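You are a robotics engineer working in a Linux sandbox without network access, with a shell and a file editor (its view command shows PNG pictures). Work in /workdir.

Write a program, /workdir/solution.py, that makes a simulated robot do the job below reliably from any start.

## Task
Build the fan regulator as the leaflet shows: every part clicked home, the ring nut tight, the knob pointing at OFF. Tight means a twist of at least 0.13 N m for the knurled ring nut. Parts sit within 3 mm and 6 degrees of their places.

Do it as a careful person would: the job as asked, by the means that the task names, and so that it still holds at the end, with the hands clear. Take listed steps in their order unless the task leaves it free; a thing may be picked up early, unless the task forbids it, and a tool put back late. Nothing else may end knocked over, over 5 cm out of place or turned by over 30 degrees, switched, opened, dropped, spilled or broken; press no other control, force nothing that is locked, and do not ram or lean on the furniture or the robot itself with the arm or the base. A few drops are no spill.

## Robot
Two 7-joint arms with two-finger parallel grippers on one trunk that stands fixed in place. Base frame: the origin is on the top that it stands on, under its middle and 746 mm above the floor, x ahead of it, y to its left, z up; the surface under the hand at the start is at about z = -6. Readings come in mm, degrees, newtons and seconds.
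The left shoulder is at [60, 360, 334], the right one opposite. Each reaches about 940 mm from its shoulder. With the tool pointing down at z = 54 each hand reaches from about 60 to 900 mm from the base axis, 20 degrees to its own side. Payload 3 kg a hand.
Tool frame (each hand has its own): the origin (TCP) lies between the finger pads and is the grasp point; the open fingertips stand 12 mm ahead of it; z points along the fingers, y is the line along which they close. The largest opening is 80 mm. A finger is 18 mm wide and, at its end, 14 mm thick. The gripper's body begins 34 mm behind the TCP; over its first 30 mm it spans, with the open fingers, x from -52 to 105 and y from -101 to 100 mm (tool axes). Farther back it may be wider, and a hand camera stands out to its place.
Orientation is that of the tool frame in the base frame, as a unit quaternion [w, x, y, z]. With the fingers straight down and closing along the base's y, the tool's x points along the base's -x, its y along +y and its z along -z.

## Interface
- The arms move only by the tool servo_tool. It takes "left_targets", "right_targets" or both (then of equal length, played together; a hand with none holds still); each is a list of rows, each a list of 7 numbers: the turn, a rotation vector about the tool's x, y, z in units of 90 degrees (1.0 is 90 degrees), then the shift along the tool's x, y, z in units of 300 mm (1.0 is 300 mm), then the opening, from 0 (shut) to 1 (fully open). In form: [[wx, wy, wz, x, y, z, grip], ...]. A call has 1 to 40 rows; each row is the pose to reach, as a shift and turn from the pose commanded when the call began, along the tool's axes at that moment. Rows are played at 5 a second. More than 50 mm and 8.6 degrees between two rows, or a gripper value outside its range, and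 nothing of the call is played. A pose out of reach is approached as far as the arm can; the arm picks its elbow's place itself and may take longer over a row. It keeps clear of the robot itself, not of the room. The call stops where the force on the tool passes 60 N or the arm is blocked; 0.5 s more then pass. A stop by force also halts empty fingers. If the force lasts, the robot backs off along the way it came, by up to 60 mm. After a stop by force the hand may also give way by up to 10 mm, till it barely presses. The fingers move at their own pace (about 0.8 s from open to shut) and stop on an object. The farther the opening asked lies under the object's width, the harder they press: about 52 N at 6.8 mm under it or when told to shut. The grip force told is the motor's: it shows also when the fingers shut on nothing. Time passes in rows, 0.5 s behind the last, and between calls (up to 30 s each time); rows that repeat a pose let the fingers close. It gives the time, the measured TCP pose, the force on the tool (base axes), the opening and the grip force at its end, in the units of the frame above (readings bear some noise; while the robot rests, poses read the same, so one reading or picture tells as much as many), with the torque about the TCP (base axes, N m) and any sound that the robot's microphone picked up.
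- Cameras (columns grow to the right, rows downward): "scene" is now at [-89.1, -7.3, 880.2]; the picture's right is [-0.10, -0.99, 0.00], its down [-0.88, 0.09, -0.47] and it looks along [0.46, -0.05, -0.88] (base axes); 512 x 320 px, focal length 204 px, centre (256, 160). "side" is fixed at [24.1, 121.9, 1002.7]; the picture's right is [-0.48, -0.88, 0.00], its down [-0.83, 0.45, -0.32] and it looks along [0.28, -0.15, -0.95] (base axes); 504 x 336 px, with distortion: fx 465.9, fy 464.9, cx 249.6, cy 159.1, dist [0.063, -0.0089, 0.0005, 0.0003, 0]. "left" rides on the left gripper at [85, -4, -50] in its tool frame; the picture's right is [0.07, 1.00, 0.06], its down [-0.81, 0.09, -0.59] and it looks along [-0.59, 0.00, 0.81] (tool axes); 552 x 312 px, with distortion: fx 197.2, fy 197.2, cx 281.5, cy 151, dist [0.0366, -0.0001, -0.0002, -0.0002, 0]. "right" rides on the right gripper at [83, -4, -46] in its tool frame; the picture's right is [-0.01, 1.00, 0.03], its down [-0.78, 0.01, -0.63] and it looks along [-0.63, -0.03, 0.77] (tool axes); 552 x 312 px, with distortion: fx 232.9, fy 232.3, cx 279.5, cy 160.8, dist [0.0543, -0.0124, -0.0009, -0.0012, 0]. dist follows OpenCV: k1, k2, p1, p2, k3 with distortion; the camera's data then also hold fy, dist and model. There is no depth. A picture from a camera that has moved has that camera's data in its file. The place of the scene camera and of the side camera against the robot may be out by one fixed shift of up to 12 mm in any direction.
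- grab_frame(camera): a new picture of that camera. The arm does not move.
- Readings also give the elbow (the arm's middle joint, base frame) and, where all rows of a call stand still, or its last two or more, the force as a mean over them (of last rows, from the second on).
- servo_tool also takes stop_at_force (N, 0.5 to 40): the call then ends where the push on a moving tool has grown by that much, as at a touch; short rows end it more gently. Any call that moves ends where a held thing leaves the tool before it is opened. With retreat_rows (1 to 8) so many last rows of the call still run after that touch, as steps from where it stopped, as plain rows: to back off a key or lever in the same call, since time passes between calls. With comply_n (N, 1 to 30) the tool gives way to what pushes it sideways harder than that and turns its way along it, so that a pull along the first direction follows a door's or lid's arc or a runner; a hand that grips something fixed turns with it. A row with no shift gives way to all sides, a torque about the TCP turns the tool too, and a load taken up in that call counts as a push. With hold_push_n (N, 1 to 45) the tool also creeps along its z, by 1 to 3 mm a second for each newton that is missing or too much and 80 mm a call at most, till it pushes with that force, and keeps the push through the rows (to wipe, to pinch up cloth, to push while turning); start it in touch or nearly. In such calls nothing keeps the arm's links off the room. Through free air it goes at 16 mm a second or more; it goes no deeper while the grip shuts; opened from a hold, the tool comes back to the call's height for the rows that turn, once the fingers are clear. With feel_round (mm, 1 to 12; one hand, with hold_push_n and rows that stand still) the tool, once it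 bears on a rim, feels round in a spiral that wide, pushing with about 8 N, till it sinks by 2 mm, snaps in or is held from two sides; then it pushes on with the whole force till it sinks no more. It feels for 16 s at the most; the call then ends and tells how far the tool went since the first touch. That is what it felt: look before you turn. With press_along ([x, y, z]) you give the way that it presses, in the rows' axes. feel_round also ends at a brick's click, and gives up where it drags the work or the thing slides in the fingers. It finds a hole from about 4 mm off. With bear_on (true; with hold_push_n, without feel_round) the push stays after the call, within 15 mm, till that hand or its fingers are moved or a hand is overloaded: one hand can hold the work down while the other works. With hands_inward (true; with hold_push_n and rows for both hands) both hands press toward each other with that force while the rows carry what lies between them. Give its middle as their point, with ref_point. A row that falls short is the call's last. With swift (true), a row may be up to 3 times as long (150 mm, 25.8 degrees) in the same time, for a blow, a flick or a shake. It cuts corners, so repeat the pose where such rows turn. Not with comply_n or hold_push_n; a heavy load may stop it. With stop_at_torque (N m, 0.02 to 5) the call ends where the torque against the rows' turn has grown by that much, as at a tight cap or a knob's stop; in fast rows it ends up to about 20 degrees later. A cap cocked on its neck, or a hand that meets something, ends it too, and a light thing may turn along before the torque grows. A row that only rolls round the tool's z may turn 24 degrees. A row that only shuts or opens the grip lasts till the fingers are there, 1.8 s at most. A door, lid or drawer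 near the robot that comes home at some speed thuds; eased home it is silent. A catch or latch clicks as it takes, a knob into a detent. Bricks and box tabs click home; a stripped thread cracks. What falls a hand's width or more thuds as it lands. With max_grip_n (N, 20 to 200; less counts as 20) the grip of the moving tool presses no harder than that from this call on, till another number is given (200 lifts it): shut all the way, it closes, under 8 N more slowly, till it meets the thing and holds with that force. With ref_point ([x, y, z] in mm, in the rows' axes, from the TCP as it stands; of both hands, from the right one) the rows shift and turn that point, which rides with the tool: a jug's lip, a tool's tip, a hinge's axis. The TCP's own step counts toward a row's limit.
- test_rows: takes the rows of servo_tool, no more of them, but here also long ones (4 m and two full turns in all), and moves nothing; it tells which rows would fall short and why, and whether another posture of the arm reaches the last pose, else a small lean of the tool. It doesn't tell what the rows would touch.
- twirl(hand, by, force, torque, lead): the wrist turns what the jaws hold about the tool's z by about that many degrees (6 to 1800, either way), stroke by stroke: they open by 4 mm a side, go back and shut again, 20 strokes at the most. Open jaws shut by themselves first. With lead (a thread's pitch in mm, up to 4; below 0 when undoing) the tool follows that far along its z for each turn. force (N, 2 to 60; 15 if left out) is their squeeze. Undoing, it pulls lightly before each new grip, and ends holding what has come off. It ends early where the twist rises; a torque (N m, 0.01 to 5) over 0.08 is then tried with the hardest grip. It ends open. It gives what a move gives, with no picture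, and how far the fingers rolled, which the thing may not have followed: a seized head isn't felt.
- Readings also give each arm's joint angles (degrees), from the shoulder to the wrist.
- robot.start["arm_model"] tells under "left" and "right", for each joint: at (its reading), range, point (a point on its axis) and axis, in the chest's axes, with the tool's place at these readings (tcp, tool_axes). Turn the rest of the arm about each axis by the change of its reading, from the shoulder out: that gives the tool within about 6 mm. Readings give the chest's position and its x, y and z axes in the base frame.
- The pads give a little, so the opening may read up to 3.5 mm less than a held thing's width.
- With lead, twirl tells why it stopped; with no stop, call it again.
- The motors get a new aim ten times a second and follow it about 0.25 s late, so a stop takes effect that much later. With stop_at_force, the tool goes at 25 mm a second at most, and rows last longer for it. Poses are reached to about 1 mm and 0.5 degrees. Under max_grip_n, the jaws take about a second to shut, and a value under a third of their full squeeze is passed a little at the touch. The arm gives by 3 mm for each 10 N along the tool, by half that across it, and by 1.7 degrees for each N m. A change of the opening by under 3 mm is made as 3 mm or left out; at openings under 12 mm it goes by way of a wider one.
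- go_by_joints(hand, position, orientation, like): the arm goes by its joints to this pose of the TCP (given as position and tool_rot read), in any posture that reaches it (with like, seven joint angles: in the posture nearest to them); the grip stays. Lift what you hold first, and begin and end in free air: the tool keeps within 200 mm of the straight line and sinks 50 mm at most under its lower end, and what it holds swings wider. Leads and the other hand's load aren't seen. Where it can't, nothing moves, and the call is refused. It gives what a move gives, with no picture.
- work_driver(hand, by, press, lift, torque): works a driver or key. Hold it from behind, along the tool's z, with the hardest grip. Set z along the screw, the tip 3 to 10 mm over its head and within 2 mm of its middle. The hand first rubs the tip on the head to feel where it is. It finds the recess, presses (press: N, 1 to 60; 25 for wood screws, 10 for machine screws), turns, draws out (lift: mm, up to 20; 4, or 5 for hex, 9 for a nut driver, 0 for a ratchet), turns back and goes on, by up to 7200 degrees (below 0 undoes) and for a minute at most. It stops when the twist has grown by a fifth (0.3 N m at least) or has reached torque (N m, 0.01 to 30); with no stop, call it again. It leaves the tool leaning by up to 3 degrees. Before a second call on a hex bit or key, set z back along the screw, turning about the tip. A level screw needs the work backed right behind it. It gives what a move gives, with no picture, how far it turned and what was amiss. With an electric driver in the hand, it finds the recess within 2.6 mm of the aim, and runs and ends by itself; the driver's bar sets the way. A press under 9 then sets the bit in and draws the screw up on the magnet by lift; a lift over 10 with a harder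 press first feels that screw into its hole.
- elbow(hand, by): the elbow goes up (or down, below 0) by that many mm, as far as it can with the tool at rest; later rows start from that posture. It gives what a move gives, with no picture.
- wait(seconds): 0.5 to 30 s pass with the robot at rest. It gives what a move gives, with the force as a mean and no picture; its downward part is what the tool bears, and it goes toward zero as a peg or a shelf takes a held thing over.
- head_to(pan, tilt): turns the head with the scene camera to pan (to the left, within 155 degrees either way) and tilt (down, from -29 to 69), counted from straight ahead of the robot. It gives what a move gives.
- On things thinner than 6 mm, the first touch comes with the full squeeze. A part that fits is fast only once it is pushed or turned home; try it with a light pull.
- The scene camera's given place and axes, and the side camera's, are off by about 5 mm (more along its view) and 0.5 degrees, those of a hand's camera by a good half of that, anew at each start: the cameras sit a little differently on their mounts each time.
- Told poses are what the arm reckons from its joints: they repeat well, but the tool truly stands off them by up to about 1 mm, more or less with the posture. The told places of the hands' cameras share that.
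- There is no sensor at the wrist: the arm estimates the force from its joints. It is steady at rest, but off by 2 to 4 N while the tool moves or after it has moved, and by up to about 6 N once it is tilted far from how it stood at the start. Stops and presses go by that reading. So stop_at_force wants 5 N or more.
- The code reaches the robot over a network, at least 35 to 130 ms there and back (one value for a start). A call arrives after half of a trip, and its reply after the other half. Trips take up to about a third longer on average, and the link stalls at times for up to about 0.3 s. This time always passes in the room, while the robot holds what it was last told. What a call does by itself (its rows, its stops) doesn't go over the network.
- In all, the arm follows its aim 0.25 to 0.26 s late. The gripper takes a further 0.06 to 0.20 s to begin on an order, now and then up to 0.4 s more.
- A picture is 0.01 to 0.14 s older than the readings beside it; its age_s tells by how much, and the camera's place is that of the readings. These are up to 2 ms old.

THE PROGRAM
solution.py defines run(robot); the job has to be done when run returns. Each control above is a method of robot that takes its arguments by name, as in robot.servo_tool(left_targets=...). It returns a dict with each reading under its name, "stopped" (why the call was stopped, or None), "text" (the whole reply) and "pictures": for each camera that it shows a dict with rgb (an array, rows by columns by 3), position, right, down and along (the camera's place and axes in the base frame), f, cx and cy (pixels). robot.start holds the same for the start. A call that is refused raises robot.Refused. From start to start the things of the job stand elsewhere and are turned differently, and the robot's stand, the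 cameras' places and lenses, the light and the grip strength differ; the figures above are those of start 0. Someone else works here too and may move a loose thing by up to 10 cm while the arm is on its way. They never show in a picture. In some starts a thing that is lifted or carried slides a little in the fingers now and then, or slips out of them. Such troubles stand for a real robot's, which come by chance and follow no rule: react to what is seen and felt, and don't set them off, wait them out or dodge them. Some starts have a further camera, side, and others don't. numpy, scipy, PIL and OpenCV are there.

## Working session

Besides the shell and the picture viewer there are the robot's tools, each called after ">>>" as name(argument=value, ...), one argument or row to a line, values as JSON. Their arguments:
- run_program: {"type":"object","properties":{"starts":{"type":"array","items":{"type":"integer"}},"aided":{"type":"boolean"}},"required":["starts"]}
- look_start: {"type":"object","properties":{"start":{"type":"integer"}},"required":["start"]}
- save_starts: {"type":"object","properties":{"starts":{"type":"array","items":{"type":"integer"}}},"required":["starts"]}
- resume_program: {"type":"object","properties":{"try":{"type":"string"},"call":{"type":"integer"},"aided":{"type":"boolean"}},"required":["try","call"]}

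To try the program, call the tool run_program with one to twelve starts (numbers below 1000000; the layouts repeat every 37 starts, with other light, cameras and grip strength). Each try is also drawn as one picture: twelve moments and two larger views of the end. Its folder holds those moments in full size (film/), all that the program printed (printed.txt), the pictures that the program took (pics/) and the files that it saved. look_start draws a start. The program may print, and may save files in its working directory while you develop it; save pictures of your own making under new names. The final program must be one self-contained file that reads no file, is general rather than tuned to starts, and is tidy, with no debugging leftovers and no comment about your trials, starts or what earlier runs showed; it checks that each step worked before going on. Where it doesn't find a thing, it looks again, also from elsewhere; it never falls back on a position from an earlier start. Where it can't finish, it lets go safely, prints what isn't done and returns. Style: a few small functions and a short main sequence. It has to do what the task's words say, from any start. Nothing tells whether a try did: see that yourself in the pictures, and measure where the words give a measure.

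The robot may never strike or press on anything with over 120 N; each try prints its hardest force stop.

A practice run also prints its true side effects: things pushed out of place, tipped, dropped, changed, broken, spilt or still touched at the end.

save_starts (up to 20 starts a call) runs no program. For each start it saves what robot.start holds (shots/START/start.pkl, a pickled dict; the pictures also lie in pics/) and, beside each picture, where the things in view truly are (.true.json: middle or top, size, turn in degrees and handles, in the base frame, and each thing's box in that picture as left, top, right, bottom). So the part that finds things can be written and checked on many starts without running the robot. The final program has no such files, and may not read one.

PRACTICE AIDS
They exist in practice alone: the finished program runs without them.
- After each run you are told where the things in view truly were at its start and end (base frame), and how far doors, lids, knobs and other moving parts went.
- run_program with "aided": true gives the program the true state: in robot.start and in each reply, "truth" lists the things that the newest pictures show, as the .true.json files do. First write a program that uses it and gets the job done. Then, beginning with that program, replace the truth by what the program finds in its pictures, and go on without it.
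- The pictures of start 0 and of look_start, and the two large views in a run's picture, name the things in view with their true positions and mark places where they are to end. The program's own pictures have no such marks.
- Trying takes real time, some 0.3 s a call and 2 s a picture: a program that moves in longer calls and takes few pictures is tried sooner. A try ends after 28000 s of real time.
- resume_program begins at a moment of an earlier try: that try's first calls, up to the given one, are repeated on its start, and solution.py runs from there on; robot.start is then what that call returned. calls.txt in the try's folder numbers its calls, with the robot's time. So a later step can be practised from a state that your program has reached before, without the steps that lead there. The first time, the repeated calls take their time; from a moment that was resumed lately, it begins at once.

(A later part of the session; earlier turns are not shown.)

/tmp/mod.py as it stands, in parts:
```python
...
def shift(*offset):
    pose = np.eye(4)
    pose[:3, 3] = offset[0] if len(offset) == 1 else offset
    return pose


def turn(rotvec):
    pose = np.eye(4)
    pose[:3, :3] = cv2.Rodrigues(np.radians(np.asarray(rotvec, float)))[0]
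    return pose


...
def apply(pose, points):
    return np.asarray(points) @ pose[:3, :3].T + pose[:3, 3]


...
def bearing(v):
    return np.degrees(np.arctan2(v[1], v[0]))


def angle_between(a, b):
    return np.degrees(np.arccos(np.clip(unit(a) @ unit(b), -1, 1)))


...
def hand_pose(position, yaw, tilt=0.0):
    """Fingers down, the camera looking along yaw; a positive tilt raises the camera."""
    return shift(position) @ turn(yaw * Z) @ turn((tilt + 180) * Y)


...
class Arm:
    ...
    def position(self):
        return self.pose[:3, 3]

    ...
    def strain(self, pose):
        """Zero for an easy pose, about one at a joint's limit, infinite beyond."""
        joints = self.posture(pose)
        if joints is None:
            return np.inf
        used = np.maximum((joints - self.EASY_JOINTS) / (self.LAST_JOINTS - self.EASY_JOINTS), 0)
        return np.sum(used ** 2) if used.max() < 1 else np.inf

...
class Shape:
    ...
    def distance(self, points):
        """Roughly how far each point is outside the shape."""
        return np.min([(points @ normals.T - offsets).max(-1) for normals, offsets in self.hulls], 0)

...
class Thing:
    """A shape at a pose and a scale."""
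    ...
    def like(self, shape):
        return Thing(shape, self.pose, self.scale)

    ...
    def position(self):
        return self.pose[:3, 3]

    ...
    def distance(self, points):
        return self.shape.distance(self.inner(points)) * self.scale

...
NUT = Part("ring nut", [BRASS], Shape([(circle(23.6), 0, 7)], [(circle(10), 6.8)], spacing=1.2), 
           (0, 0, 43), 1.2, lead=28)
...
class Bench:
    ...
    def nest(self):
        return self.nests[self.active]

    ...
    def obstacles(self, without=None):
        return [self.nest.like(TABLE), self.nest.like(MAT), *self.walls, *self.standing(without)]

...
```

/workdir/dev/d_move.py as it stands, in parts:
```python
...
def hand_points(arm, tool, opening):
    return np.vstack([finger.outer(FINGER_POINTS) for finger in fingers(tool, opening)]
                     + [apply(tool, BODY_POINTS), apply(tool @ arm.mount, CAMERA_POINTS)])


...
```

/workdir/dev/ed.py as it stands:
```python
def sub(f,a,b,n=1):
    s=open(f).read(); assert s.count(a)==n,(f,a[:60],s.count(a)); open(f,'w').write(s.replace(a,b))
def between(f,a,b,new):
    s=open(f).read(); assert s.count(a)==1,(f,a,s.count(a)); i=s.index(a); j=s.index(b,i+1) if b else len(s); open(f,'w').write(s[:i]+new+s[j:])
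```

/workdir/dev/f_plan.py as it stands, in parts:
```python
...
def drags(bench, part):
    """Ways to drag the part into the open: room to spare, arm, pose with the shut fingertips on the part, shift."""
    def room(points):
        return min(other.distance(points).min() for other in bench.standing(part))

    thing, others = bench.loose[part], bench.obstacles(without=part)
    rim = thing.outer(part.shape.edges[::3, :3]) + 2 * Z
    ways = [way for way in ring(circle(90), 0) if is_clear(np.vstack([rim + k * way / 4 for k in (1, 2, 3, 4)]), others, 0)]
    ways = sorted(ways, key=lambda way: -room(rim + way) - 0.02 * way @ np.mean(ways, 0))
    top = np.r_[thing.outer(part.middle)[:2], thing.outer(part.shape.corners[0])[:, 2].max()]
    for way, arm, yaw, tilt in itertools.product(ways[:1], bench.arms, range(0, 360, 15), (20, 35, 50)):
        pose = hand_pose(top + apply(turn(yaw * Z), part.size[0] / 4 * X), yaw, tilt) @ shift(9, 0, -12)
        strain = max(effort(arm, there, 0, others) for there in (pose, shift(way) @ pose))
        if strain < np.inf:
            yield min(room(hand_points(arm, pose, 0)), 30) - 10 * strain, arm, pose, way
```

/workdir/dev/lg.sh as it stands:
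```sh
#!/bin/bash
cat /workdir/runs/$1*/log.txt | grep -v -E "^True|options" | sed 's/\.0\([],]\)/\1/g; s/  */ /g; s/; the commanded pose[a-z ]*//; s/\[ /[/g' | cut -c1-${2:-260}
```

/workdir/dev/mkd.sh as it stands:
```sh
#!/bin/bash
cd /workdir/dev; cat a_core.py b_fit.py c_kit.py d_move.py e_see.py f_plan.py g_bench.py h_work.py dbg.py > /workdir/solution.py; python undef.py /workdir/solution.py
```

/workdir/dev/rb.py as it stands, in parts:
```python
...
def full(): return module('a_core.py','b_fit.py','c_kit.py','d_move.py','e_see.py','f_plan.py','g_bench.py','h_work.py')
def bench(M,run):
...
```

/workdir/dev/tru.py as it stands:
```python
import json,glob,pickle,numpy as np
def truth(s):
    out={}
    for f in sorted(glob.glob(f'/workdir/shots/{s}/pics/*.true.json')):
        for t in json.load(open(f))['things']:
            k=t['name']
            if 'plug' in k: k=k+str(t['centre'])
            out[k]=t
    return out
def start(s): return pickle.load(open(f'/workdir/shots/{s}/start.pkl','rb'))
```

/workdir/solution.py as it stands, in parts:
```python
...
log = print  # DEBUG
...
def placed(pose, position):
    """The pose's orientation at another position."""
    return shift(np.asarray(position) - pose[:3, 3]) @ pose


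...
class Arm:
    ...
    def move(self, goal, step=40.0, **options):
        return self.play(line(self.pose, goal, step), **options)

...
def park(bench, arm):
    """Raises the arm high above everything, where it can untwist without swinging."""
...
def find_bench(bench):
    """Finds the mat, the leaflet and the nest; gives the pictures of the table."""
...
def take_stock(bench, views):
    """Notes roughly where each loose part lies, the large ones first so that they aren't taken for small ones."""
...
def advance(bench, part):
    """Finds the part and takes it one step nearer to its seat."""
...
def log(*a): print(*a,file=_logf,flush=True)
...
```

```bash
cd /workdir/dev && ./lg.sh 028 200 | cut -c1-220 | head -90; cat rb.py v2.py v3.py
```

```text
 untwist left [48. -15. -27. 70. -8. 123. 17.] 
mat q0.45 [327.95 22.84 1.53] leaflet q0.49 [573.63 -45.63 161.98] [[573, -46, 123], -106, 0, [-9, 256]]
calibrated left 10 q0.65 [328.64 22.18 2.45] 0.957 [-5.05 -0.83 2.02] [[328, 22, 12], -102, 0, [2, 21]]
calibrated right 10 q0.62 [328.79 22.23 2.68] 0.955 [0.17 -0.63 -1.4 ] [[328, 22, 12], -102, 0, [2, 21]]
leaflet [573.54 -46.38 163.14]
 stock cover [0.77, 0.07, 0.01, 0] err [0.2 0.7 -0.8] tilt 0/0 yaw 0
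 stock circuit board [0.4] err [2.2 -6.8 -0.2] tilt 0/0 yaw 180
 stock knob [0.55, 0, 0.08, 0.16] err [0.5 0.8 0.7] tilt 0/0 yaw 1
 stock rotary switch [0.58] err [0.4 0.4 -0.8] tilt 90/90
 stock dial plate [0.59] err [0.3 0.4 -0.5] tilt 0/0 yaw -0
 stock large capacitor [0.65, 0.11, 0.02, 0.03] err [0.3 0.4 -0.1] tilt 90/90
 stock ceramic resistor [0.71, 0.12] err [-0.1 1.1 -0.3] tilt 90/90
 stock ring nut [0.53, 0, 0.13, 0.09] err [-0. 0.9 1. ] tilt 0/0 yaw 66
 stock medium capacitor [0.65, 0] err [0.6 0.5 -0.1] tilt 90/90
 stock terminal block [0.86, 0, 0, 0.05] err [0.9 0.2 -0.2] tilt 90/90
 stock small capacitor [0.84] err [0.5 1. 0.4] tilt 90/90
 locate ['r20', 'r22'] q0.74 a0.79 err [-0.1 0.8 0.6] tilt 0/0 yaw -153
 short right [109.36 -241.21 12.52] [70.53 19.9 0. 165.58 -4.86 44.54 0.61] 7 row 6: the arm would meet the robot's body; short by 4.0 mm and 0.0 de
 short right [109.36 -241.21 12.52] [70.53 19.9 0. 165.58 -4.86 44.54 0.61] 9 row 8: the arm would meet the robot's body; short by 4.0 mm and 0.0 de
 short right [109.36 -241.21 12.52] [70.53 19.9 0. 165.58 -4.86 44.54 0.61] 11 row 10: the arm would meet the robot's body; short by 4.0 mm and 0.0 d
 short right [109.36 -241.21 12.52] [70.53 19.9 0. 165.58 -4.86 44.54 0.61] 27 row 26: the arm would meet the robot's body; short by 4.0 mm and 0.0 d
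 short right [106.95 -240.89 12.52] [77.29 19.8 0. 166.13 -13.96 44.23 1.87] 28 row 27: the arm would meet the robot's body; short by 6.0 mm and 0.0 d
 short right [106.95 -240.89 12.52] [77.29 19.8 0. 166.13 -13.96 44.23 1.87] 33 row 32: the arm would meet the robot's body; short by 6.0 mm and 0.0 d
 ELBOW right [41.3 1.8 24.5 169.1 2.1 54. 4.8] [106.95 -240.89 71.26] [78.57 3.55 0. 170.16 -10.51 56.17 -1.5 ] [44. 23. 26. 165. -32. 49. 15.]
 FAILED no way to take the ring nut was found t162 call 108
 host 3 q0.61/0.61 [-0.2 -0.1] [-0.]
 stock cover [0.83, 0.08, 0.01, 0] err [0.2 0.9 -1.2] tilt 0/0 yaw 0
 stock circuit board [0.46] err [0.4 -1. 1.8] tilt 0/0 yaw -0
 stock knob [0.57, 0.1, 0.07, 0.08] err [0.3 0.9 0.1] tilt 0/0 yaw 1
 stock rotary switch [0.63] err [0.3 0.7 -1.1] tilt 90/90
 stock dial plate [0.63] err [0.2 0.5 -0.9] tilt 0/0 yaw -0
 stock large capacitor [0.6, 0.09, 0.01, 0.02] err [0.3 0.3 0. ] tilt 90/90
 stock ceramic resistor [0.72, 0.18] err [-0.1 1. -0.1] tilt 90/90
 stock ring nut [0.6, 0.12, 0.11, 0.09] err [-0. 0.8 0.8] tilt 0/0 yaw -179
 stock medium capacitor [0.61, 0] err [0.5 0.6 0.2] tilt 90/90
 stock terminal block [0.85, 0, 0, 0.01] err [0.9 0.4 -0.2] tilt 90/90
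 stock small capacitor [0.82, -0] err [0.5 1. 0. ] tilt 90/90
 locate ['l34', 'l36'] q0.66 a0.77 err [-0.4 0.7 0.6] tilt 0/0 yaw 133
 short right [108.97 -241.31 12.28] [70.62 19.96 0. 165.59 -4.78 44.46 0.6 ] 36 row 35: the arm would meet the robot's body; short by 5.0 mm and 0.0 d
 short right [108.97 -241.31 12.28] [70.62 19.96 0. 165.59 -4.78 44.46 0.6 ] 28 row 27: the arm would meet the robot's body; short by 5.0 mm and 0.0 d
 short right [108.97 -241.31 12.28] [70.62 19.96 0. 165.59 -4.78 44.46 0.6 ] 29 row 28: the arm would meet the robot's body; short by 5.0 mm and 0.0 d
 short right [108.97 -241.31 12.28] [70.62 19.96 0. 165.59 -4.78 44.46 0.6 ] 39 row 38: the arm would meet the robot's body; short by 5.0 mm and 0.0 d
 FAILED no way to take the ring nut was found t204 call 169
 host 3 q0.57/0.57 [0.3 0. ] [0.1]
 untwist right [-20. -14. 22. 70. 6. 123. 4.] 
 stock cover [0.76, 0.06, 0.01, 0.01] err [0.2 0.9 -0.8] tilt 0/0 yaw 0
 stock circuit board [0.64] err [-0. 0.2 0.1] tilt 0/0 yaw -0
 stock knob [0.27, -0.03, 0.06, 0.08] err [1.3 1. 0.3] tilt 75/0
 stock rotary switch [0.58] err [0.1 0.6 -0.5] tilt 90/90
 stock dial plate [0.63] err [0.2 0.4 -0.4] tilt 0/0 yaw -0
 stock large capacitor [0.66, 0.02, -0] err [0.3 0.4 0.3] tilt 90/90
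 stock ceramic resistor [0.77, 0.18] err [-0.2 1. 0.2] tilt 90/90
 stock ring nut [0.51, -0.01, 0.12, 0.06] err [-0.3 0.8 0.8] tilt 0/0 yaw 85
 stock medium capacitor [0.65, 0] err [0.4 0.4 0.3] tilt 90/90
 stock terminal block [0.87, 0, 0, 0.12] err [0.8 0.1 0.1] tilt 90/90
 stock small capacitor [0.8, -0.01] err [0.4 1.1 0.2] tilt 90/90
 locate ['l48', 'l50'] q0.69 a0.75 err [-0.4 0.7 0.6] tilt 0/0 yaw -60
 untwist left [35. -13. -18. 69. -5. 123. 14.] 
 short right [109.05 -241.36 12.28] [70.59 19.96 0. 165.59 -4.81 44.46 0.61] 32 row 31: the arm would meet the robot's body; short by 7.0 mm and 0.0 d
 short right [109.05 -241.36 12.28] [70.59 19.96 0. 165.59 -4.81 44.46 0.61] 33 row 32: the arm would meet the robot's body; short by 7.0 mm and 0.0 d
 short right [109.05 -241.36 12.28] [70.59 19.96 0. 165.59 -4.81 44.46 0.61] 31 row 30: the arm would meet the robot's body; short by 7.0 mm and 0.0 d
 short right [109.05 -241.36 12.28] [70.59 19.96 0. 165.59 -4.81 44.46 0.61] 37 row 36: the arm would meet the robot's body; short by 7.0 mm and 0.0 d
 FAILED no way to take the ring nut was found t322 call 231
 host 3 q0.61/0.61 [-0.2 0. ] [-0.]
 stock cover [0.79, 0.07, 0.01, 0] err [0.2 0.8 -0.9] tilt 0/0 yaw 0
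 stock circuit board [0.5] err [-2.3 7.3 -0.3] tilt 0/0 yaw 180
 stock knob [0.53, -0.02, 0.17, 0.07] err [0.5 0.9 0.5] tilt 0/0 yaw -0
 stock rotary switch [0.56] err [0.5 0.6 -1.1] tilt 90/90
 stock dial plate [0.55] err [0.1 0.5 -0.5] tilt 0/0 yaw -0
 stock large capacitor [0.64, 0.07, 0.01, -0] err [0.4 0.3 0.1] tilt 90/90
 stock ceramic resistor [0.73, 0.18] err [-0.1 1. -0.1] tilt 90/90
 stock ring nut [0.49, 0, 0.13, 0.1] err [-0. 0.9 0.8] tilt 0/0 yaw 32
 stock medium capacitor [0.64, 0] err [0.4 0.6 0.2] tilt 90/90
 stock terminal block [0.84, 0.01, 0, 0.1] err [0.8 0.2 -0.2] tilt 90/90
 stock small capacitor [0.81] err [0.4 1. 0.1] tilt 90/90
 locate ['l62', 'l64'] q0.66 a0.76 err [-0.3 0.7 0.4] tilt 0/0 yaw -99
 lower stopped [0.07 0.61 28.42] [-2.8 0.6 0.8] None 65
 FAILED the hand met something on its way down t531 call 300
real 464 cpu 131 pics 66
"""Rebuild the bench of a run offline from its logged pictures."""
from util import *
import tru as TR, sys, os, time
TN={'cover':'regulator cover','ring nut':'knurled ring nut','knob':'regulator knob'}
def full(): return module('a_core.py','b_fit.py','c_kit.py','d_move.py','e_see.py','f_plan.py','g_bench.py','h_work.py')
def bench(M,run):
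    S=load(run); n=int(run.split('start')[1])%37
    B=M.Bench(types.SimpleNamespace(start=TR.start(n))); arms={a.side:a for a in B.arms}
    V=[]; T={}
    for i,s in enumerate(S):
        a=arms[s['side']]; a.told_mount=s['told']; a.width=s['width']; v=M.View(s['pic'],s['tool'],a); v.tag=s['tag']; v.index=i; v.truth=s.get('truth')
        T={**T,**{t['name']:t for t in v.truth or []}}; v.T=T; V.append(v)
    pre=[v for v in V if v.tag=='']; survey=[v for v in pre if v.camera[2,3]>270]
    f=f'/tmp/rb_{run}.pkl'
    if not os.path.exists(f):
        for a in B.arms: a.mount=a.told_mount
        mat,_=M.find_mat(survey); out={}
        for a in B.arms:
            N,q=M.fit(mat.like(M.NEST),[v for v in pre if v.arm is a],[5,5,5,0,0,2,0.03,5,3,5,0.4,0.4,0.4],(16,8,5,3,2,1.5,1.5)); out[a.side]=(a.mount,N.pose,N.scale)
        out['leaflet']=M.find_leaflet(survey,N)[0].pose; pickle.dump(out,open(f,'wb'))
    out=pickle.load(open(f,'rb'))
    for a in B.arms: a.mount,P,s=out[a.side]; B.nests[a]=M.Thing(M.NEST,P,s); a.width=80
    B.leaflet=M.Thing(M.LEAFLET,out['leaflet'])
    return V,survey,B
from util import *
import sys
S=load(sys.argv[1]); tags=sys.argv[2].split(',')
ims=[gam(s['pic']['rgb'],0.75) for i,s in enumerate(S) if s['tag'] in tags or str(i) in tags]
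print([i for i,s in enumerate(S) if s['tag'] in tags or str(i) in tags])
mont(ims,int(sys.argv[3]),flip=True,scale=float(sys.argv[4]))
from util import *
import sys
M=module('a_core.py','b_fit.py')
TN={'cover':'regulator cover','ring nut':'knurled ring nut','knob':'regulator knob'}
ims=[]; half=int(sys.argv[1]); sc=float(sys.argv[2]); cols=int(sys.argv[3])
for a in sys.argv[4:]:
    run,ids,*name=a.split(':'); S=load(run); V,arms=views_of(S,M.View,told=False)
    for i in map(int,ids.split(',')):
        v=V[i]; nm=name[0] if name else TN.get(v.tag,v.tag); t=[t for w in V[:i+1] for t in w.truth if t['name']==nm][-1]
        c=np.round(v.project(np.array(t['centre'],float)))-half
        im=gam(cv2.warpAffine(v.rgb,np.array([[sc,0,-c[0]*sc],[0,sc,-c[1]*sc]]),(int(2*half*sc),)*2,flags=cv2.INTER_CUBIC),0.7)[::-1,::-1].copy()
        cv2.putText(im,str(i),(3,14),0,0.5,(255,255,0)); ims.append(im)
mont(ims,cols)
```

View /workdir/runs/028_start8/film.png

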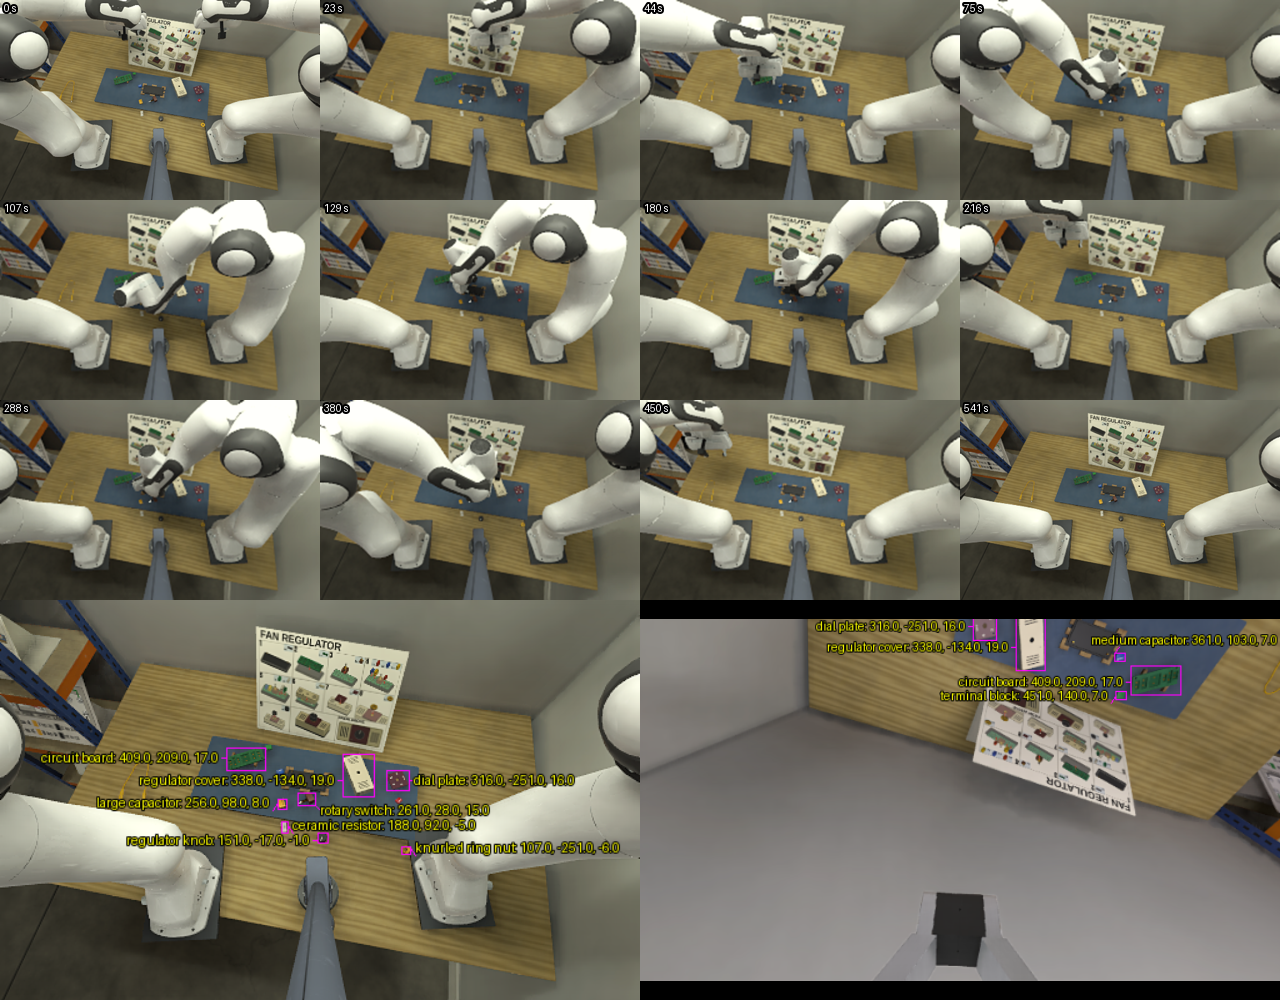

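```bash
cd /workdir/dev && cat sp.sh; ./sp.sh 028_start8 290 304; cat w5.py | head -40
```

```text
#!/bin/bash
awk -v a=$2 -v b=$3 '$1>=a && $1<=b' /workdir/runs/$1/spy.txt | sed "s/  */ /g; s/\[ /[/g; s/servo_tool //; s/'[a-z]*_targets': //; s/, /,/g" | cut -c1-${4:-230}
290 t502 l {30} [293.1,-70.7,184.7] [0.0,-0.3,0.9] [0.06,0.07,0.1] 79.9 0.1 [36,1,25,147,0,20,-43] 
291 t505 l {11} [118.5,-214.1,85.6] [-0.5,-1.8,1.1] [0.24,0.0,0.05] 79.9 0.1 [68,27,11,131,-37,3,-37] 
294 t519 l {30} [515.8,160.3,638.2] [-0.9,-0.1,-0.2] [0.02,0.01,-0.04] 79.9 0.1 [15,-6,7,80,2,102,-5] 
295 t521 l {7} [432.2,293.7,731.7] [-0.6,0.2,0.0] [0.09,-0.08,0.02] 79.9 0.1 [8,-13,1,70,0,123,10] 
297 t528 r {30} [166.1,-159.0,106.3] [-2.5,0.1,0.5] [-0.08,-0.21,0.27] 0.0 35.2 [45,2,19,157,-4,65,2] 
298 t530 r {5} [108.9,-241.1,72.0] [-1.2,0.3,0.4] [-0.02,0.07,0.14] 0.0 35.2 [48,4,22,169,-6,57,1] 
299 t532 r {7,'stop_at_force': 8} [109.2,-240.7,45.7] [-2.8,0.6,0.8] [-0.04,-0.24,0.37] 0.0 35.1 [52,12,16,168,-9,52,4] 
301 t533 r {2} [109.0,-241.5,71.4] [-1.9,0.6,0.2] [-0.04,-0.1,0.12] 0.0 35.1 [52,4,18,170,-5,57,1] 
303 t540 r {30} [458.6,-257.2,680.3] [-0.8,0.0,0.8] [-0.05,-0.12,0.05] 0.0 35.1 [22,-11,-6,77,-1,118,10] 
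304 t541 r {4} [432.3,-294.1,731.8] [-1.1,-0.3,0.5] [0.05,-0.13,0.02] 0.0 34.8 [20,-12,-7,69,-2,123,12] 
from w3 import *
M=module('a_core.py','b_fit.py','c_kit.py','d_move.py')
def sim(a,q,path):
    out=[]
    for pose in path:
        for it in range(2):
            r,J=a.forward(q); q=q+np.linalg.pinv(J)@np.r_[pose[:3,3]-r[:3,3],M.rotvec_of(pose@M.inv(r))]
        out.append(q)
    return out
r=types.SimpleNamespace(start=TR.start(3)); a=M.Arm(r,'right',[])
for q in ([10,0,0,55,0,125,10],[10,0,0,45,0,135,10],[10,-5,0,55,0,130,10],[10,0,0,55,0,150,10],[10,-5,0,45,0,140,10]): print(q,a.forward(q)[0][:3,3])
for y in (370,120):
  for x in (225,260,300,340,390,420):
    print(y,x,[(t,np.round(a.posture(M.hand_pose([x,40-y,290],0,t)@M.shift(-a.mount[:3,3]))[[1,3,5]]).astype(int).tolist()) for t in (20,31,40,50,60)])
P=[10,0,0,50,0,130,10]
for n in range(40):
    r=types.SimpleNamespace(start=TR.start(n)); T=TR.truth(n); b=T['regulator base']; y=np.radians(b['yaw']); ex=np.array([np.cos(y),np.sin(y),0]); ey=np.cross(M.Z,ex)
    res=[]
    for s in ('right','left'):
        a=M.Arm(r,s,[]); path=a.sweep(a.pose,a.forward(P)[0]); Q=sim(a,a.joints,path)
        o=[((spheres(a,q)[0]-a.shoulder)@ex*-a.sign).max()+55 for q in [a.joints]+Q]
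        N=M.shift(*b['centre'][:2],b['foot_top_z'][0])@M.turn(b['yaw']*M.Z); lx=(np.array(T['fan regulator leaflet']['centre'])-b['centre'])@ex
        L=M.Thing(M.LEAFLET_ROOM,N@M.shift(lx,162,-7)@M.turn(60*M.X))
        c=[L.distance(M.hand_points(a,p,80)).min() for p in [a.pose]+path]; f=max(((M.hand_points(a,p,80)-b['centre'])@ey).max() for p in path)
        res+=['%s out %.0f->%.0f leaflet %.0f->%.0f front %.0f->%.0f'%(s[0],o[0],max(o),c[0],min(c),((M.hand_points(a,a.pose,80)-b['centre'])@ey).max(),f)]
    print(n,*res)
```

```bash
cd /workdir/dev && python v2.py 028_start8 20,22,34,36,64,65 2 1.3
```

```text
[20, 22, 34, 36, 64, 65]
```

View /workdir/dev/m.png

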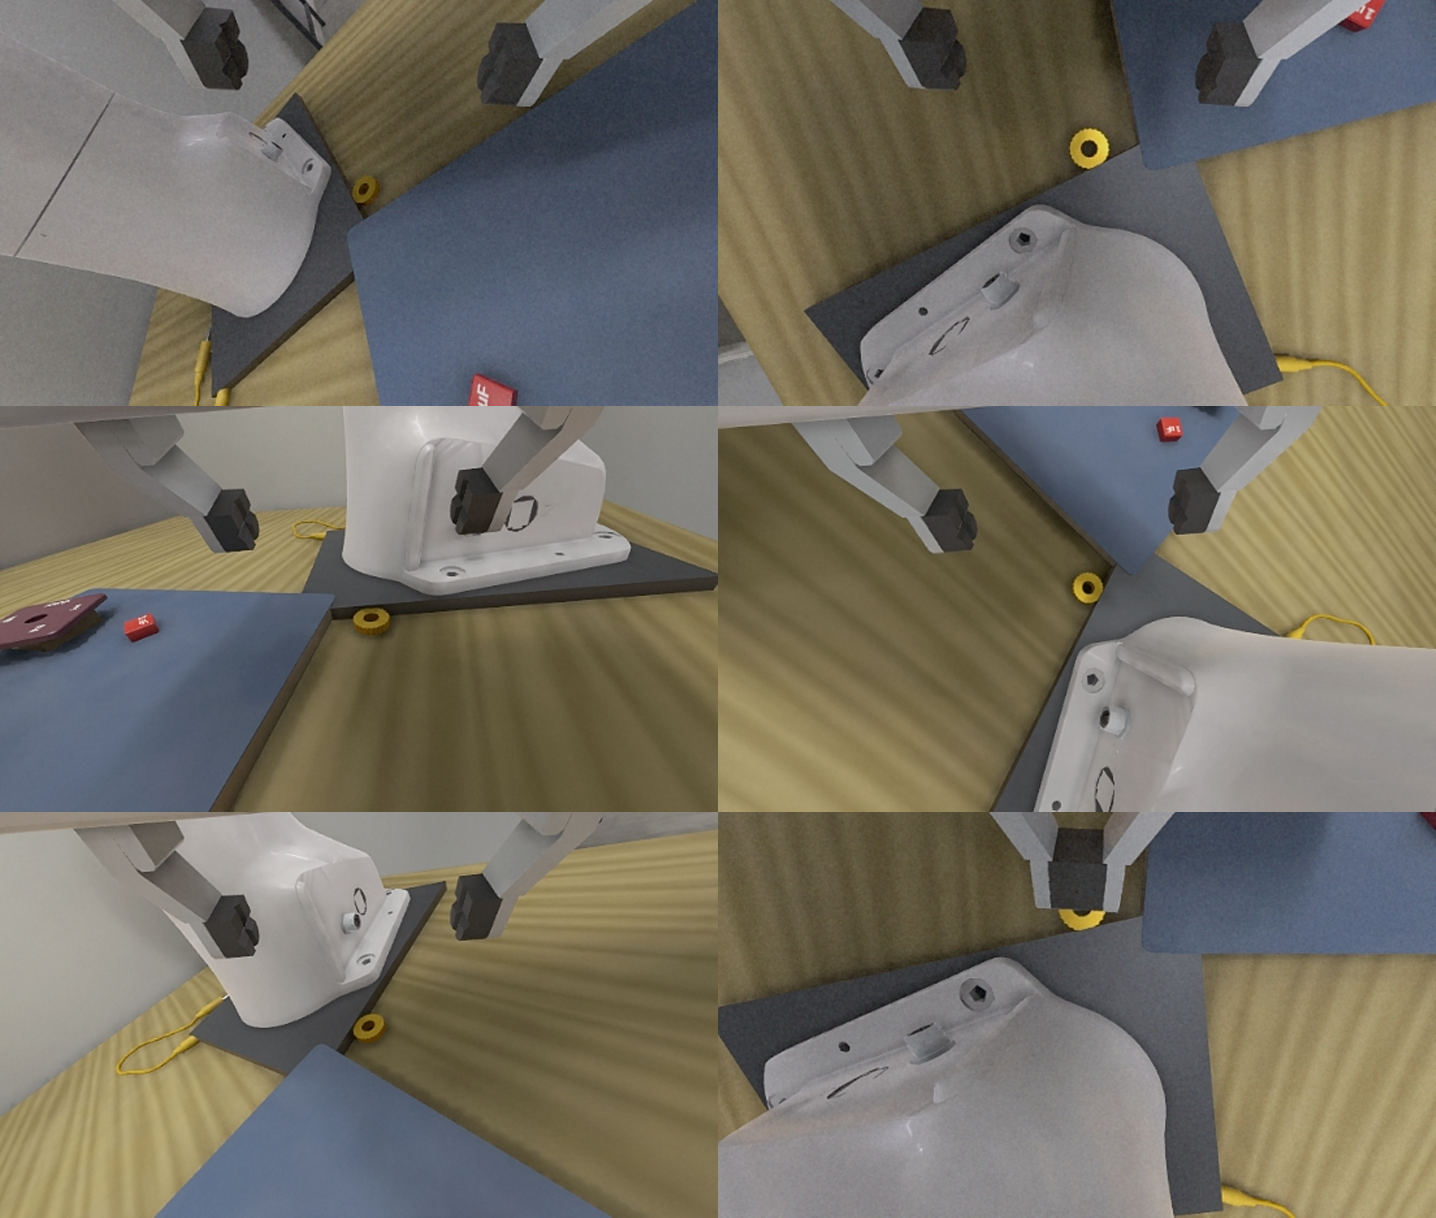

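```bash
cd /workdir/dev && export OMP_NUM_THREADS=1 && cat > d1.py <<'E'
from rb import *
M=full(); V,survey,B=bench(M,'028_start8'); B.walls=[M.Thing(M.WALLS,B.nest.pose)]
np.set_printoptions(precision=1,suppress=True)
B.loose[M.NUT]=M.Thing(M.NUT.shape,M.shift(106.8,-250.3,-8.8),B.nest.scale)
th=B.loose[M.NUT]; print('to mat',B.nest.like(M.MAT).distance(th.position+3*M.Z),'stand',B.stand.distance(th.position+12*M.Z))
for o in M.drags(B,M.NUT): print(round(o[0],1),o[1].side,o[2][:3,3],M.bearing(-o[2][:3,0]).round(),M.angle_between(o[2][:3,2],-M.Z).round(),o[3])
others=B.obstacles(without=M.NUT); top=np.r_[th.position[:2],-2.1]
for arm in B.arms:
  for tilt in (20,35,50,60):
    out=[]
    for yaw in range(195,300,15):
        pose=M.hand_pose(top+M.apply(M.turn(yaw*M.Z),5.9*M.X),yaw,tilt)@M.shift(9,0,-12)
        P=M.hand_points(arm,pose,0)
        out.append('%d: s%.1f st%.0f m%.0f t%.0f'%(yaw,arm.strain(pose),B.stand.distance(P).min(),B.nest.like(M.MAT).distance(P).min(),B.nest.like(M.TABLE).distance(P).min()))
    print(arm.side,tilt,*out,sep=' | ')
E
python d1.py
```

```text
to mat 28.816850829196532 stand 31.02057668890518
1.8 right [ 109.2 -241.3   12.5] 75.0 50.0 [ 0. 45.  0.]
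-2.7 right [ 106.8 -241.    12.5] 90.0 50.0 [ 0. 45.  0.]
right | 20 | 195: sinf st-77 m13 t7 | 210: sinf st-78 m11 t7 | 225: sinf st-79 m11 t7 | 240: sinf st-72 m12 t7 | 255: sinf st-74 m12 t7 | 270: sinf st-81 m12 t7 | 285: sinf st-76 m11 t7
right | 35 | 195: sinf st-79 m15 t7 | 210: sinf st-78 m13 t7 | 225: sinf st-77 m12 t7 | 240: sinf st-74 m13 t7 | 255: sinf st-73 m9 t7 | 270: sinf st-78 m9 t7 | 285: sinf st-76 m9 t7
right | 50 | 195: sinf st-78 m17 t7 | 210: sinf st-77 m15 t7 | 225: sinf st-77 m14 t7 | 240: sinf st-74 m14 t7 | 255: sinf st-73 m9 t7 | 270: sinf st-79 m6 t7 | 285: sinf st-76 m6 t7
right | 60 | 195: sinf st-76 m20 t-2 | 210: sinf st-74 m17 t-2 | 225: sinf st-74 m15 t-2 | 240: sinf st-72 m14 t-2 | 255: sinf st-74 m9 t-2 | 270: sinf st-72 m4 t-2 | 285: sinf st-76 m3 t-2
left | 20 | 195: s0.0 st-77 m13 t7 | 210: s0.0 st-78 m11 t7 | 225: s0.0 st-79 m11 t7 | 240: s0.0 st-72 m12 t7 | 255: s0.0 st-74 m12 t7 | 270: s0.0 st-81 m12 t7 | 285: s0.0 st-76 m11 t7
left | 35 | 195: s0.0 st-79 m15 t7 | 210: s0.0 st-78 m13 t7 | 225: s0.0 st-77 m12 t7 | 240: s0.0 st-74 m13 t7 | 255: s0.0 st-73 m9 t7 | 270: s0.0 st-78 m9 t7 | 285: s0.0 st-76 m9 t7
left | 50 | 195: s0.0 st-78 m17 t7 | 210: s0.0 st-77 m15 t7 | 225: s0.0 st-77 m14 t7 | 240: s0.4 st-74 m14 t7 | 255: sinf st-73 m9 t7 | 270: sinf st-79 m6 t7 | 285: sinf st-76 m6 t7
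left | 60 | 195: s0.0 st-76 m20 t-2 | 210: s0.0 st-74 m17 t-2 | 225: s0.6 st-74 m15 t-2 | 240: sinf st-72 m14 t-2 | 255: sinf st-74 m9 t-2 | 270: sinf st-72 m4 t-2 | 285: sinf st-76 m3 t-2
```

```bash
cd /workdir/dev && export OMP_NUM_THREADS=1 && sed -i 's/range(195,300,15)/range(0,150,15)/; s/(20,35,50,60)/(0,20,35,50,55)/' d1.py && cat >> d1.py <<'E'
print()
for arm in B.arms:
  for tilt in (0,-10,-20,-30,-40):
    out=[]
    for yaw in range(195,300,15):
        pose=M.hand_pose(top,yaw,tilt)@M.shift(-9,0,-12)
        P=M.hand_points(arm,pose,0)
        out.append('%d: s%.1f st%.0f m%.0f t%.0f'%(yaw,arm.strain(pose),B.stand.distance(P).min(),B.nest.like(M.MAT).distance(P).min(),B.nest.like(M.TABLE).distance(P).min()))
    print(arm.side,tilt,*out,sep=' | ')
E
python d1.py
```

```text
to mat 28.816850829196532 stand 31.02057668890518
1.8 right [ 109.2 -241.3   12.5] 75.0 50.0 [ 0. 45.  0.]
-2.7 right [ 106.8 -241.    12.5] 90.0 50.0 [ 0. 45.  0.]
right | 0 | 0: sinf st-76 m18 t7 | 15: sinf st-51 m13 t7 | 30: sinf st-46 m13 t7 | 45: sinf st-73 m13 t7 | 60: sinf st-79 m13 t7 | 75: sinf st-82 m13 t7 | 90: sinf st-60 m13 t7 | 105: sinf st-34 m11 t7 | 120: sinf st-53 m10 t7 | 135: sinf st-78 m11 t7
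right | 20 | 0: sinf st-51 m12 t7 | 15: sinf st-25 m12 t7 | 30: sinf st-44 m11 t7 | 45: sinf st-55 m11 t7 | 60: sinf st-51 m12 t7 | 75: sinf st-54 m12 t7 | 90: sinf st-49 m12 t7 | 105: sinf st-31 m11 t7 | 120: sinf st-27 m11 t7 | 135: sinf st-51 m12 t7
right | 35 | 0: sinf st-37 m9 t7 | 15: sinf st-19 m9 t7 | 30: sinf st-26 m9 t7 | 45: sinf st-25 m9 t7 | 60: sinf st-20 m9 t7 | 75: sinf st-22 m9 t7 | 90: sinf st-24 m12 t7 | 105: sinf st-19 m12 t7 | 120: sinf st-17 m13 t7 | 135: sinf st-39 m14 t7
right | 50 | 0: s0.6 st-23 m-1 t7 | 15: s0.4 st-7 m-1 t7 | 30: s0.3 st-2 m-1 t7 | 45: s0.2 st4 m-1 t7 | 60: s0.2 st9 m-1 t7 | 75: s0.2 st7 m5 t7 | 90: s0.2 st4 m12 t7 | 105: s0.3 st-29 m12 t7 | 120: s0.4 st-31 m12 t7 | 135: s0.6 st-25 m15 t7
right | 55 | 0: s0.3 st-18 m-4 t4 | 15: s0.2 st-2 m-4 t4 | 30: s0.1 st7 m-4 t4 | 45: s0.0 st14 m-4 t4 | 60: s0.0 st20 m-4 t4 | 75: s0.0 st18 m5 t4 | 90: s0.0 st6 m8 t4 | 105: s0.1 st-31 m8 t4 | 120: s0.2 st-35 m8 t4 | 135: s0.3 st-20 m16 t4
left | 0 | 0: s0.0 st-76 m18 t7 | 15: s0.3 st-51 m13 t7 | 30: sinf st-47 m13 t7 | 45: sinf st-73 m13 t7 | 60: sinf st-79 m13 t7 | 75: s0.8 st-81 m13 t7 | 90: s0.1 st-61 m13 t7 | 105: s0.0 st-35 m11 t7 | 120: s0.0 st-53 m10 t7 | 135: s0.0 st-78 m11 t7
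left | 20 | 0: s0.0 st-51 m12 t7 | 15: s0.0 st-25 m12 t7 | 30: s0.0 st-44 m11 t7 | 45: s0.0 st-60 m11 t7 | 60: s0.1 st-57 m12 t7 | 75: s0.8 st-56 m12 t7 | 90: sinf st-52 m12 t7 | 105: s0.1 st-34 m11 t7 | 120: s0.0 st-27 m11 t7 | 135: s0.0 st-51 m12 t7
left | 35 | 0: s0.0 st-37 m9 t7 | 15: s0.0 st-20 m9 t7 | 30: s0.0 st-29 m9 t7 | 45: s0.2 st-31 m9 t7 | 60: s0.6 st-25 m9 t7 | 75: sinf st-23 m9 t7 | 90: sinf st-25 m12 t7 | 105: sinf st-20 m12 t7 | 120: s0.9 st-17 m13 t7 | 135: s0.4 st-39 m14 t7
left | 50 | 0: s0.0 st-23 m-1 t7 | 15: s0.0 st-7 m-1 t7 | 30: s0.2 st-5 m-1 t7 | 45: s0.6 st-1 m-1 t7 | 60: sinf st6 m-1 t7 | 75: sinf st8 m5 t7 | 90: sinf st3 m12 t7 | 105: sinf st-29 m12 t7 | 120: sinf st-31 m12 t7 | 135: s0.9 st-25 m15 t7
left | 55 | 0: s0.0 st-18 m-4 t4 | 15: s0.0 st-2 m-4 t4 | 30: s0.2 st4 m-4 t4 | 45: s0.6 st10 m-4 t4 | 60: sinf st16 m-4 t4 | 75: sinf st18 m5 t4 | 90: sinf st6 m8 t4 | 105: sinf st-31 m8 t4 | 120: sinf st-35 m8 t4 | 135: sinf st-20 m16 t4

right | 0 | 195: sinf st-56 m18 t7 | 210: sinf st-36 m14 t7 | 225: sinf st-39 m13 t7 | 240: sinf st-39 m13 t7 | 255: sinf st-38 m13 t7 | 270: sinf st-39 m11 t7 | 285: sinf st-38 m8 t7
right | -10 | 195: sinf st-42 m16 t7 | 210: sinf st-22 m13 t7 | 225: sinf st-23 m13 t7 | 240: sinf st-21 m13 t7 | 255: sinf st-22 m13 t7 | 270: sinf st-23 m11 t7 | 285: sinf st-23 m8 t7
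right | -20 | 195: sinf st-31 m13 t7 | 210: sinf st-16 m12 t7 | 225: sinf st-14 m12 t7 | 240: sinf st-13 m12 t7 | 255: sinf st-13 m12 t7 | 270: sinf st-14 m11 t7 | 285: sinf st-17 m9 t7
right | -30 | 195: sinf st-21 m-3 t7 | 210: sinf st-10 m-3 t7 | 225: sinf st-7 m-3 t7 | 240: sinf st-5 m-3 t7 | 255: sinf st-5 m5 t7 | 270: sinf st-7 m11 t7 | 285: sinf st-11 m9 t7
right | -40 | 195: sinf st-16 m-6 t-10 | 210: sinf st-0 m-6 t-10 | 225: sinf st4 m-6 t-10 | 240: sinf st9 m-6 t-10 | 255: sinf st9 m5 t-10 | 270: sinf st4 m11 t-10 | 285: sinf st-1 m10 t-10
left | 0 | 195: s0.0 st-56 m18 t7 | 210: s0.0 st-36 m14 t7 | 225: s0.0 st-39 m13 t7 | 240: s0.0 st-39 m13 t7 | 255: s0.0 st-38 m13 t7 | 270: s0.0 st-39 m11 t7 | 285: s0.0 st-38 m8 t7
left | -10 | 195: s0.0 st-42 m16 t7 | 210: s0.0 st-22 m13 t7 | 225: s0.0 st-23 m13 t7 | 240: s0.0 st-21 m13 t7 | 255: s0.0 st-22 m13 t7 | 270: s0.0 st-23 m11 t7 | 285: s0.0 st-23 m8 t7
left | -20 | 195: s0.0 st-31 m13 t7 | 210: s0.0 st-16 m12 t7 | 225: s0.0 st-14 m12 t7 | 240: s0.0 st-13 m12 t7 | 255: s0.0 st-13 m12 t7 | 270: s0.1 st-14 m11 t7 | 285: s0.0 st-17 m9 t7
left | -30 | 195: s0.0 st-21 m-6 t6 | 210: s0.0 st-10 m-6 t6 | 225: s0.1 st-7 m-5 t6 | 240: s0.3 st-5 m-3 t6 | 255: s0.6 st-5 m3 t6 | 270: s0.7 st-7 m11 t6 | 285: s0.6 st-11 m9 t6
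left | -40 | 195: s0.0 st-16 m-5 t-12 | 210: s0.1 st-0 m-5 t-12 | 225: s0.3 st4 m-5 t-12 | 240: s0.8 st9 m-5 t-12 | 255: sinf st9 m3 t-12 | 270: sinf st4 m11 t-12 | 285: sinf st-1 m10 t-12
```

```bash
cd /workdir/dev && python - <<'E'
from ed import *
sub('f_plan.py',"range(0, 360, 15), (20, 35, 50)):","range(0, 360, 10), (20, 35, 48, 56)):")
E
cat > only_nut.py <<'E'
def build(bench):
    for arm in bench.arms:
        arm.move(placed(arm.pose, np.clip(arm.position, [0, -900, 300], [540, 900, 900])))
        park(bench, arm)
    take_stock(bench, find_bench(bench))
    TAG[0]='ring nut'
    for _ in range(4): advance(bench,NUT)
def mount(*a):
    log("FINAL GRASP"); raise SystemError
E
export OMP_NUM_THREADS=1; python d1.py | head -8 | cut -c1-150; ./mkd.sh; cat only_nut.py >> ../solution.py
```

```text
to mat 28.816850829196532 stand 31.02057668890518
16.2 right [ 108.7 -239.6   12.1] 80.0 56.0 [ 0. 45.  0.]
3.1 right [ 106.8 -239.5   12.1] 90.0 56.0 [ 0. 45.  0.]
right | 0 | 0: sinf st-76 m18 t7 | 15: sinf st-51 m13 t7 | 30: sinf st-46 m13 t7 | 45: sinf st-73 m13 t7 | 60: sinf st-79 m13 t7 | 75: sinf st-82 m13 
right | 20 | 0: sinf st-51 m12 t7 | 15: sinf st-25 m12 t7 | 30: sinf st-44 m11 t7 | 45: sinf st-55 m11 t7 | 60: sinf st-51 m12 t7 | 75: sinf st-54 m12
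right | 35 | 0: sinf st-37 m9 t7 | 15: sinf st-19 m9 t7 | 30: sinf st-26 m9 t7 | 45: sinf st-25 m9 t7 | 60: sinf st-20 m9 t7 | 75: sinf st-22 m9 t7 | 
right | 50 | 0: s0.6 st-23 m-1 t7 | 15: s0.4 st-7 m-1 t7 | 30: s0.3 st-2 m-1 t7 | 45: s0.2 st4 m-1 t7 | 60: s0.2 st9 m-1 t7 | 75: s0.2 st7 m5 t7 | 90:
right | 55 | 0: s0.3 st-18 m-4 t4 | 15: s0.2 st-2 m-4 t4 | 30: s0.1 st7 m-4 t4 | 45: s0.0 st14 m-4 t4 | 60: s0.0 st20 m-4 t4 | 75: s0.0 st18 m5 t4 | 9
unused __getattr__
unused os
```

>>> run_program(
  starts=[8,7],
  aided=true,
)

```text
start 8: the program ran to its end; ended at 294 s after 172 calls; force stops 0; side effects: fr nut is still touched; picture: runs/029_start8/film.png
truly, at the start (base frame, mm): dial plate middle [316.0, -251.0, 16.0], turned -165.0 degrees; circuit board middle [409.0, 209.0, 17.0], turned 108.0 degrees; rotary switch middle [261.0, 28.0, 15.0], turned 114.0 degrees; large capacitor middle [256.0, 98.0, 8.0], turned 105.0 degrees; medium capacitor middle [361.0, 103.0, 7.0], turned -163.0 degrees; small capacitor middle [252.0, -249.0, 6.0], turned 41.0 degrees; ceramic resistor middle [188.0, 92.0, -5.0], turned -85.0 degrees; terminal block middle [451.0, 140.0, 7.0], turned 4.0 degrees; regulator cover middle [338.0, -134.0, 19.0], turned -165.0 degrees; knurled ring nut middle [107.0, -251.0, -6.0], turned -89.0 degrees; regulator knob middle [151.0, -17.0, -1.0], turned 71.0 degrees; fan regulator leaflet middle [573.0, -46.0, 123.0], turned -106.0 degrees; regulator base middle [328.0, 22.0, 12.0], turned -102.0 degrees; regulator kit board middle [319.0, 24.0, 2.0], turned -102.0 degrees
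truly, at the end (base frame, mm): dial plate middle [316.0, -251.0, 16.0], turned -165.0 degrees; circuit board middle [409.0, 209.0, 17.0], turned 108.0 degrees; rotary switch middle [261.0, 28.0, 15.0], turned 114.0 degrees; large capacitor middle [256.0, 98.0, 8.0], turned 106.0 degrees; medium capacitor middle [361.0, 103.0, 7.0], turned -163.0 degrees; small capacitor middle [252.0, -249.0, 6.0], turned 40.0 degrees; ceramic resistor middle [188.0, 92.0, -5.0], turned -85.0 degrees; terminal block middle [451.0, 140.0, 7.0], turned 4.0 degrees; regulator cover middle [338.0, -134.0, 19.0], turned -165.0 degrees; knurled ring nut middle [200.0, -106.0, 6.0], turned 145.0 degrees; regulator knob middle [151.0, -17.0, -1.0], turned 71.0 degrees; regulator kit board middle [319.0, 24.0, 2.0], turned -102.0 degrees; regulator base middle [328.0, 22.0, 12.0], turned -102.0 degrees; yellow link plug middle [157.0, -441.0, -4.0], turned 62.0 degrees; fan regulator leaflet middle [573.0, -46.0, 123.0], turned -106.0 degrees; yellow link plug middle [112.0, -471.0, -4.0], turned 66.0 degrees
EXC

start 7: the program ran to its end; ended at 303 s after 168 calls; force stops 0; side effects: fr nut is still touched; picture: runs/029_start7/film.png
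truly, at the start (base frame, mm): dial plate middle [400.0, -202.0, 20.0], turned 156.0 degrees; circuit board middle [426.0, 257.0, 21.0], turned -88.0 degrees; rotary switch middle [298.0, 304.0, 19.0], turned -173.0 degrees; large capacitor middle [295.0, 362.0, 12.0], turned -15.0 degrees; medium capacitor middle [350.0, 202.0, 11.0], turned -107.0 degrees; small capacitor middle [253.0, 89.0, 10.0], turned 178.0 degrees; ceramic resistor middle [272.0, 27.0, 11.0], turned 8.0 degrees; terminal block middle [335.0, 156.0, 11.0], turned -174.0 degrees; regulator cover middle [455.0, -52.0, 23.0], turned -56.0 degrees; knurled ring nut middle [227.0, -261.0, 6.0], turned -18.0 degrees; regulator knob middle [238.0, -152.0, 15.0], turned -1.0 degrees; fan regulator leaflet middle [610.0, 2.0, 128.0], turned -92.0 degrees; regulator base middle [371.0, 60.0, 16.0], turned -94.0 degrees; regulator kit board middle [362.0, 61.0, 7.0], turned -94.0 degrees
truly, at the end (base frame, mm): dial plate middle [399.0, -202.0, 20.0], turned 156.0 degrees; circuit board middle [426.0, 257.0, 21.0], turned -88.0 degrees; rotary switch middle [298.0, 304.0, 19.0], turned -173.0 degrees; large capacitor middle [295.0, 362.0, 12.0], turned -15.0 degrees; medium capacitor middle [350.0, 202.0, 11.0], turned -106.0 degrees; small capacitor middle [253.0, 89.0, 10.0], turned 178.0 degrees; ceramic resistor middle [272.0, 28.0, 11.0], turned 7.0 degrees; terminal block middle [335.0, 157.0, 11.0], turned -174.0 degrees; regulator cover middle [456.0, -52.0, 23.0], turned -57.0 degrees; knurled ring nut middle [269.0, -44.0, 10.0], turned 28.0 degrees; regulator knob middle [237.0, -152.0, 15.0], turned -1.0 degrees; regulator kit board middle [362.0, 61.0, 7.0], turned -94.0 degrees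; regulator base middle [371.0, 60.0, 16.0], turned -94.0 degrees; fan regulator leaflet middle [610.0, 2.0, 128.0], turned -92.0 degrees; yellow link plug middle [171.0, -433.0, 0.0], turned 71.0 degrees; yellow link lead middle [255.0, -473.0, -3.0]
EXC
```

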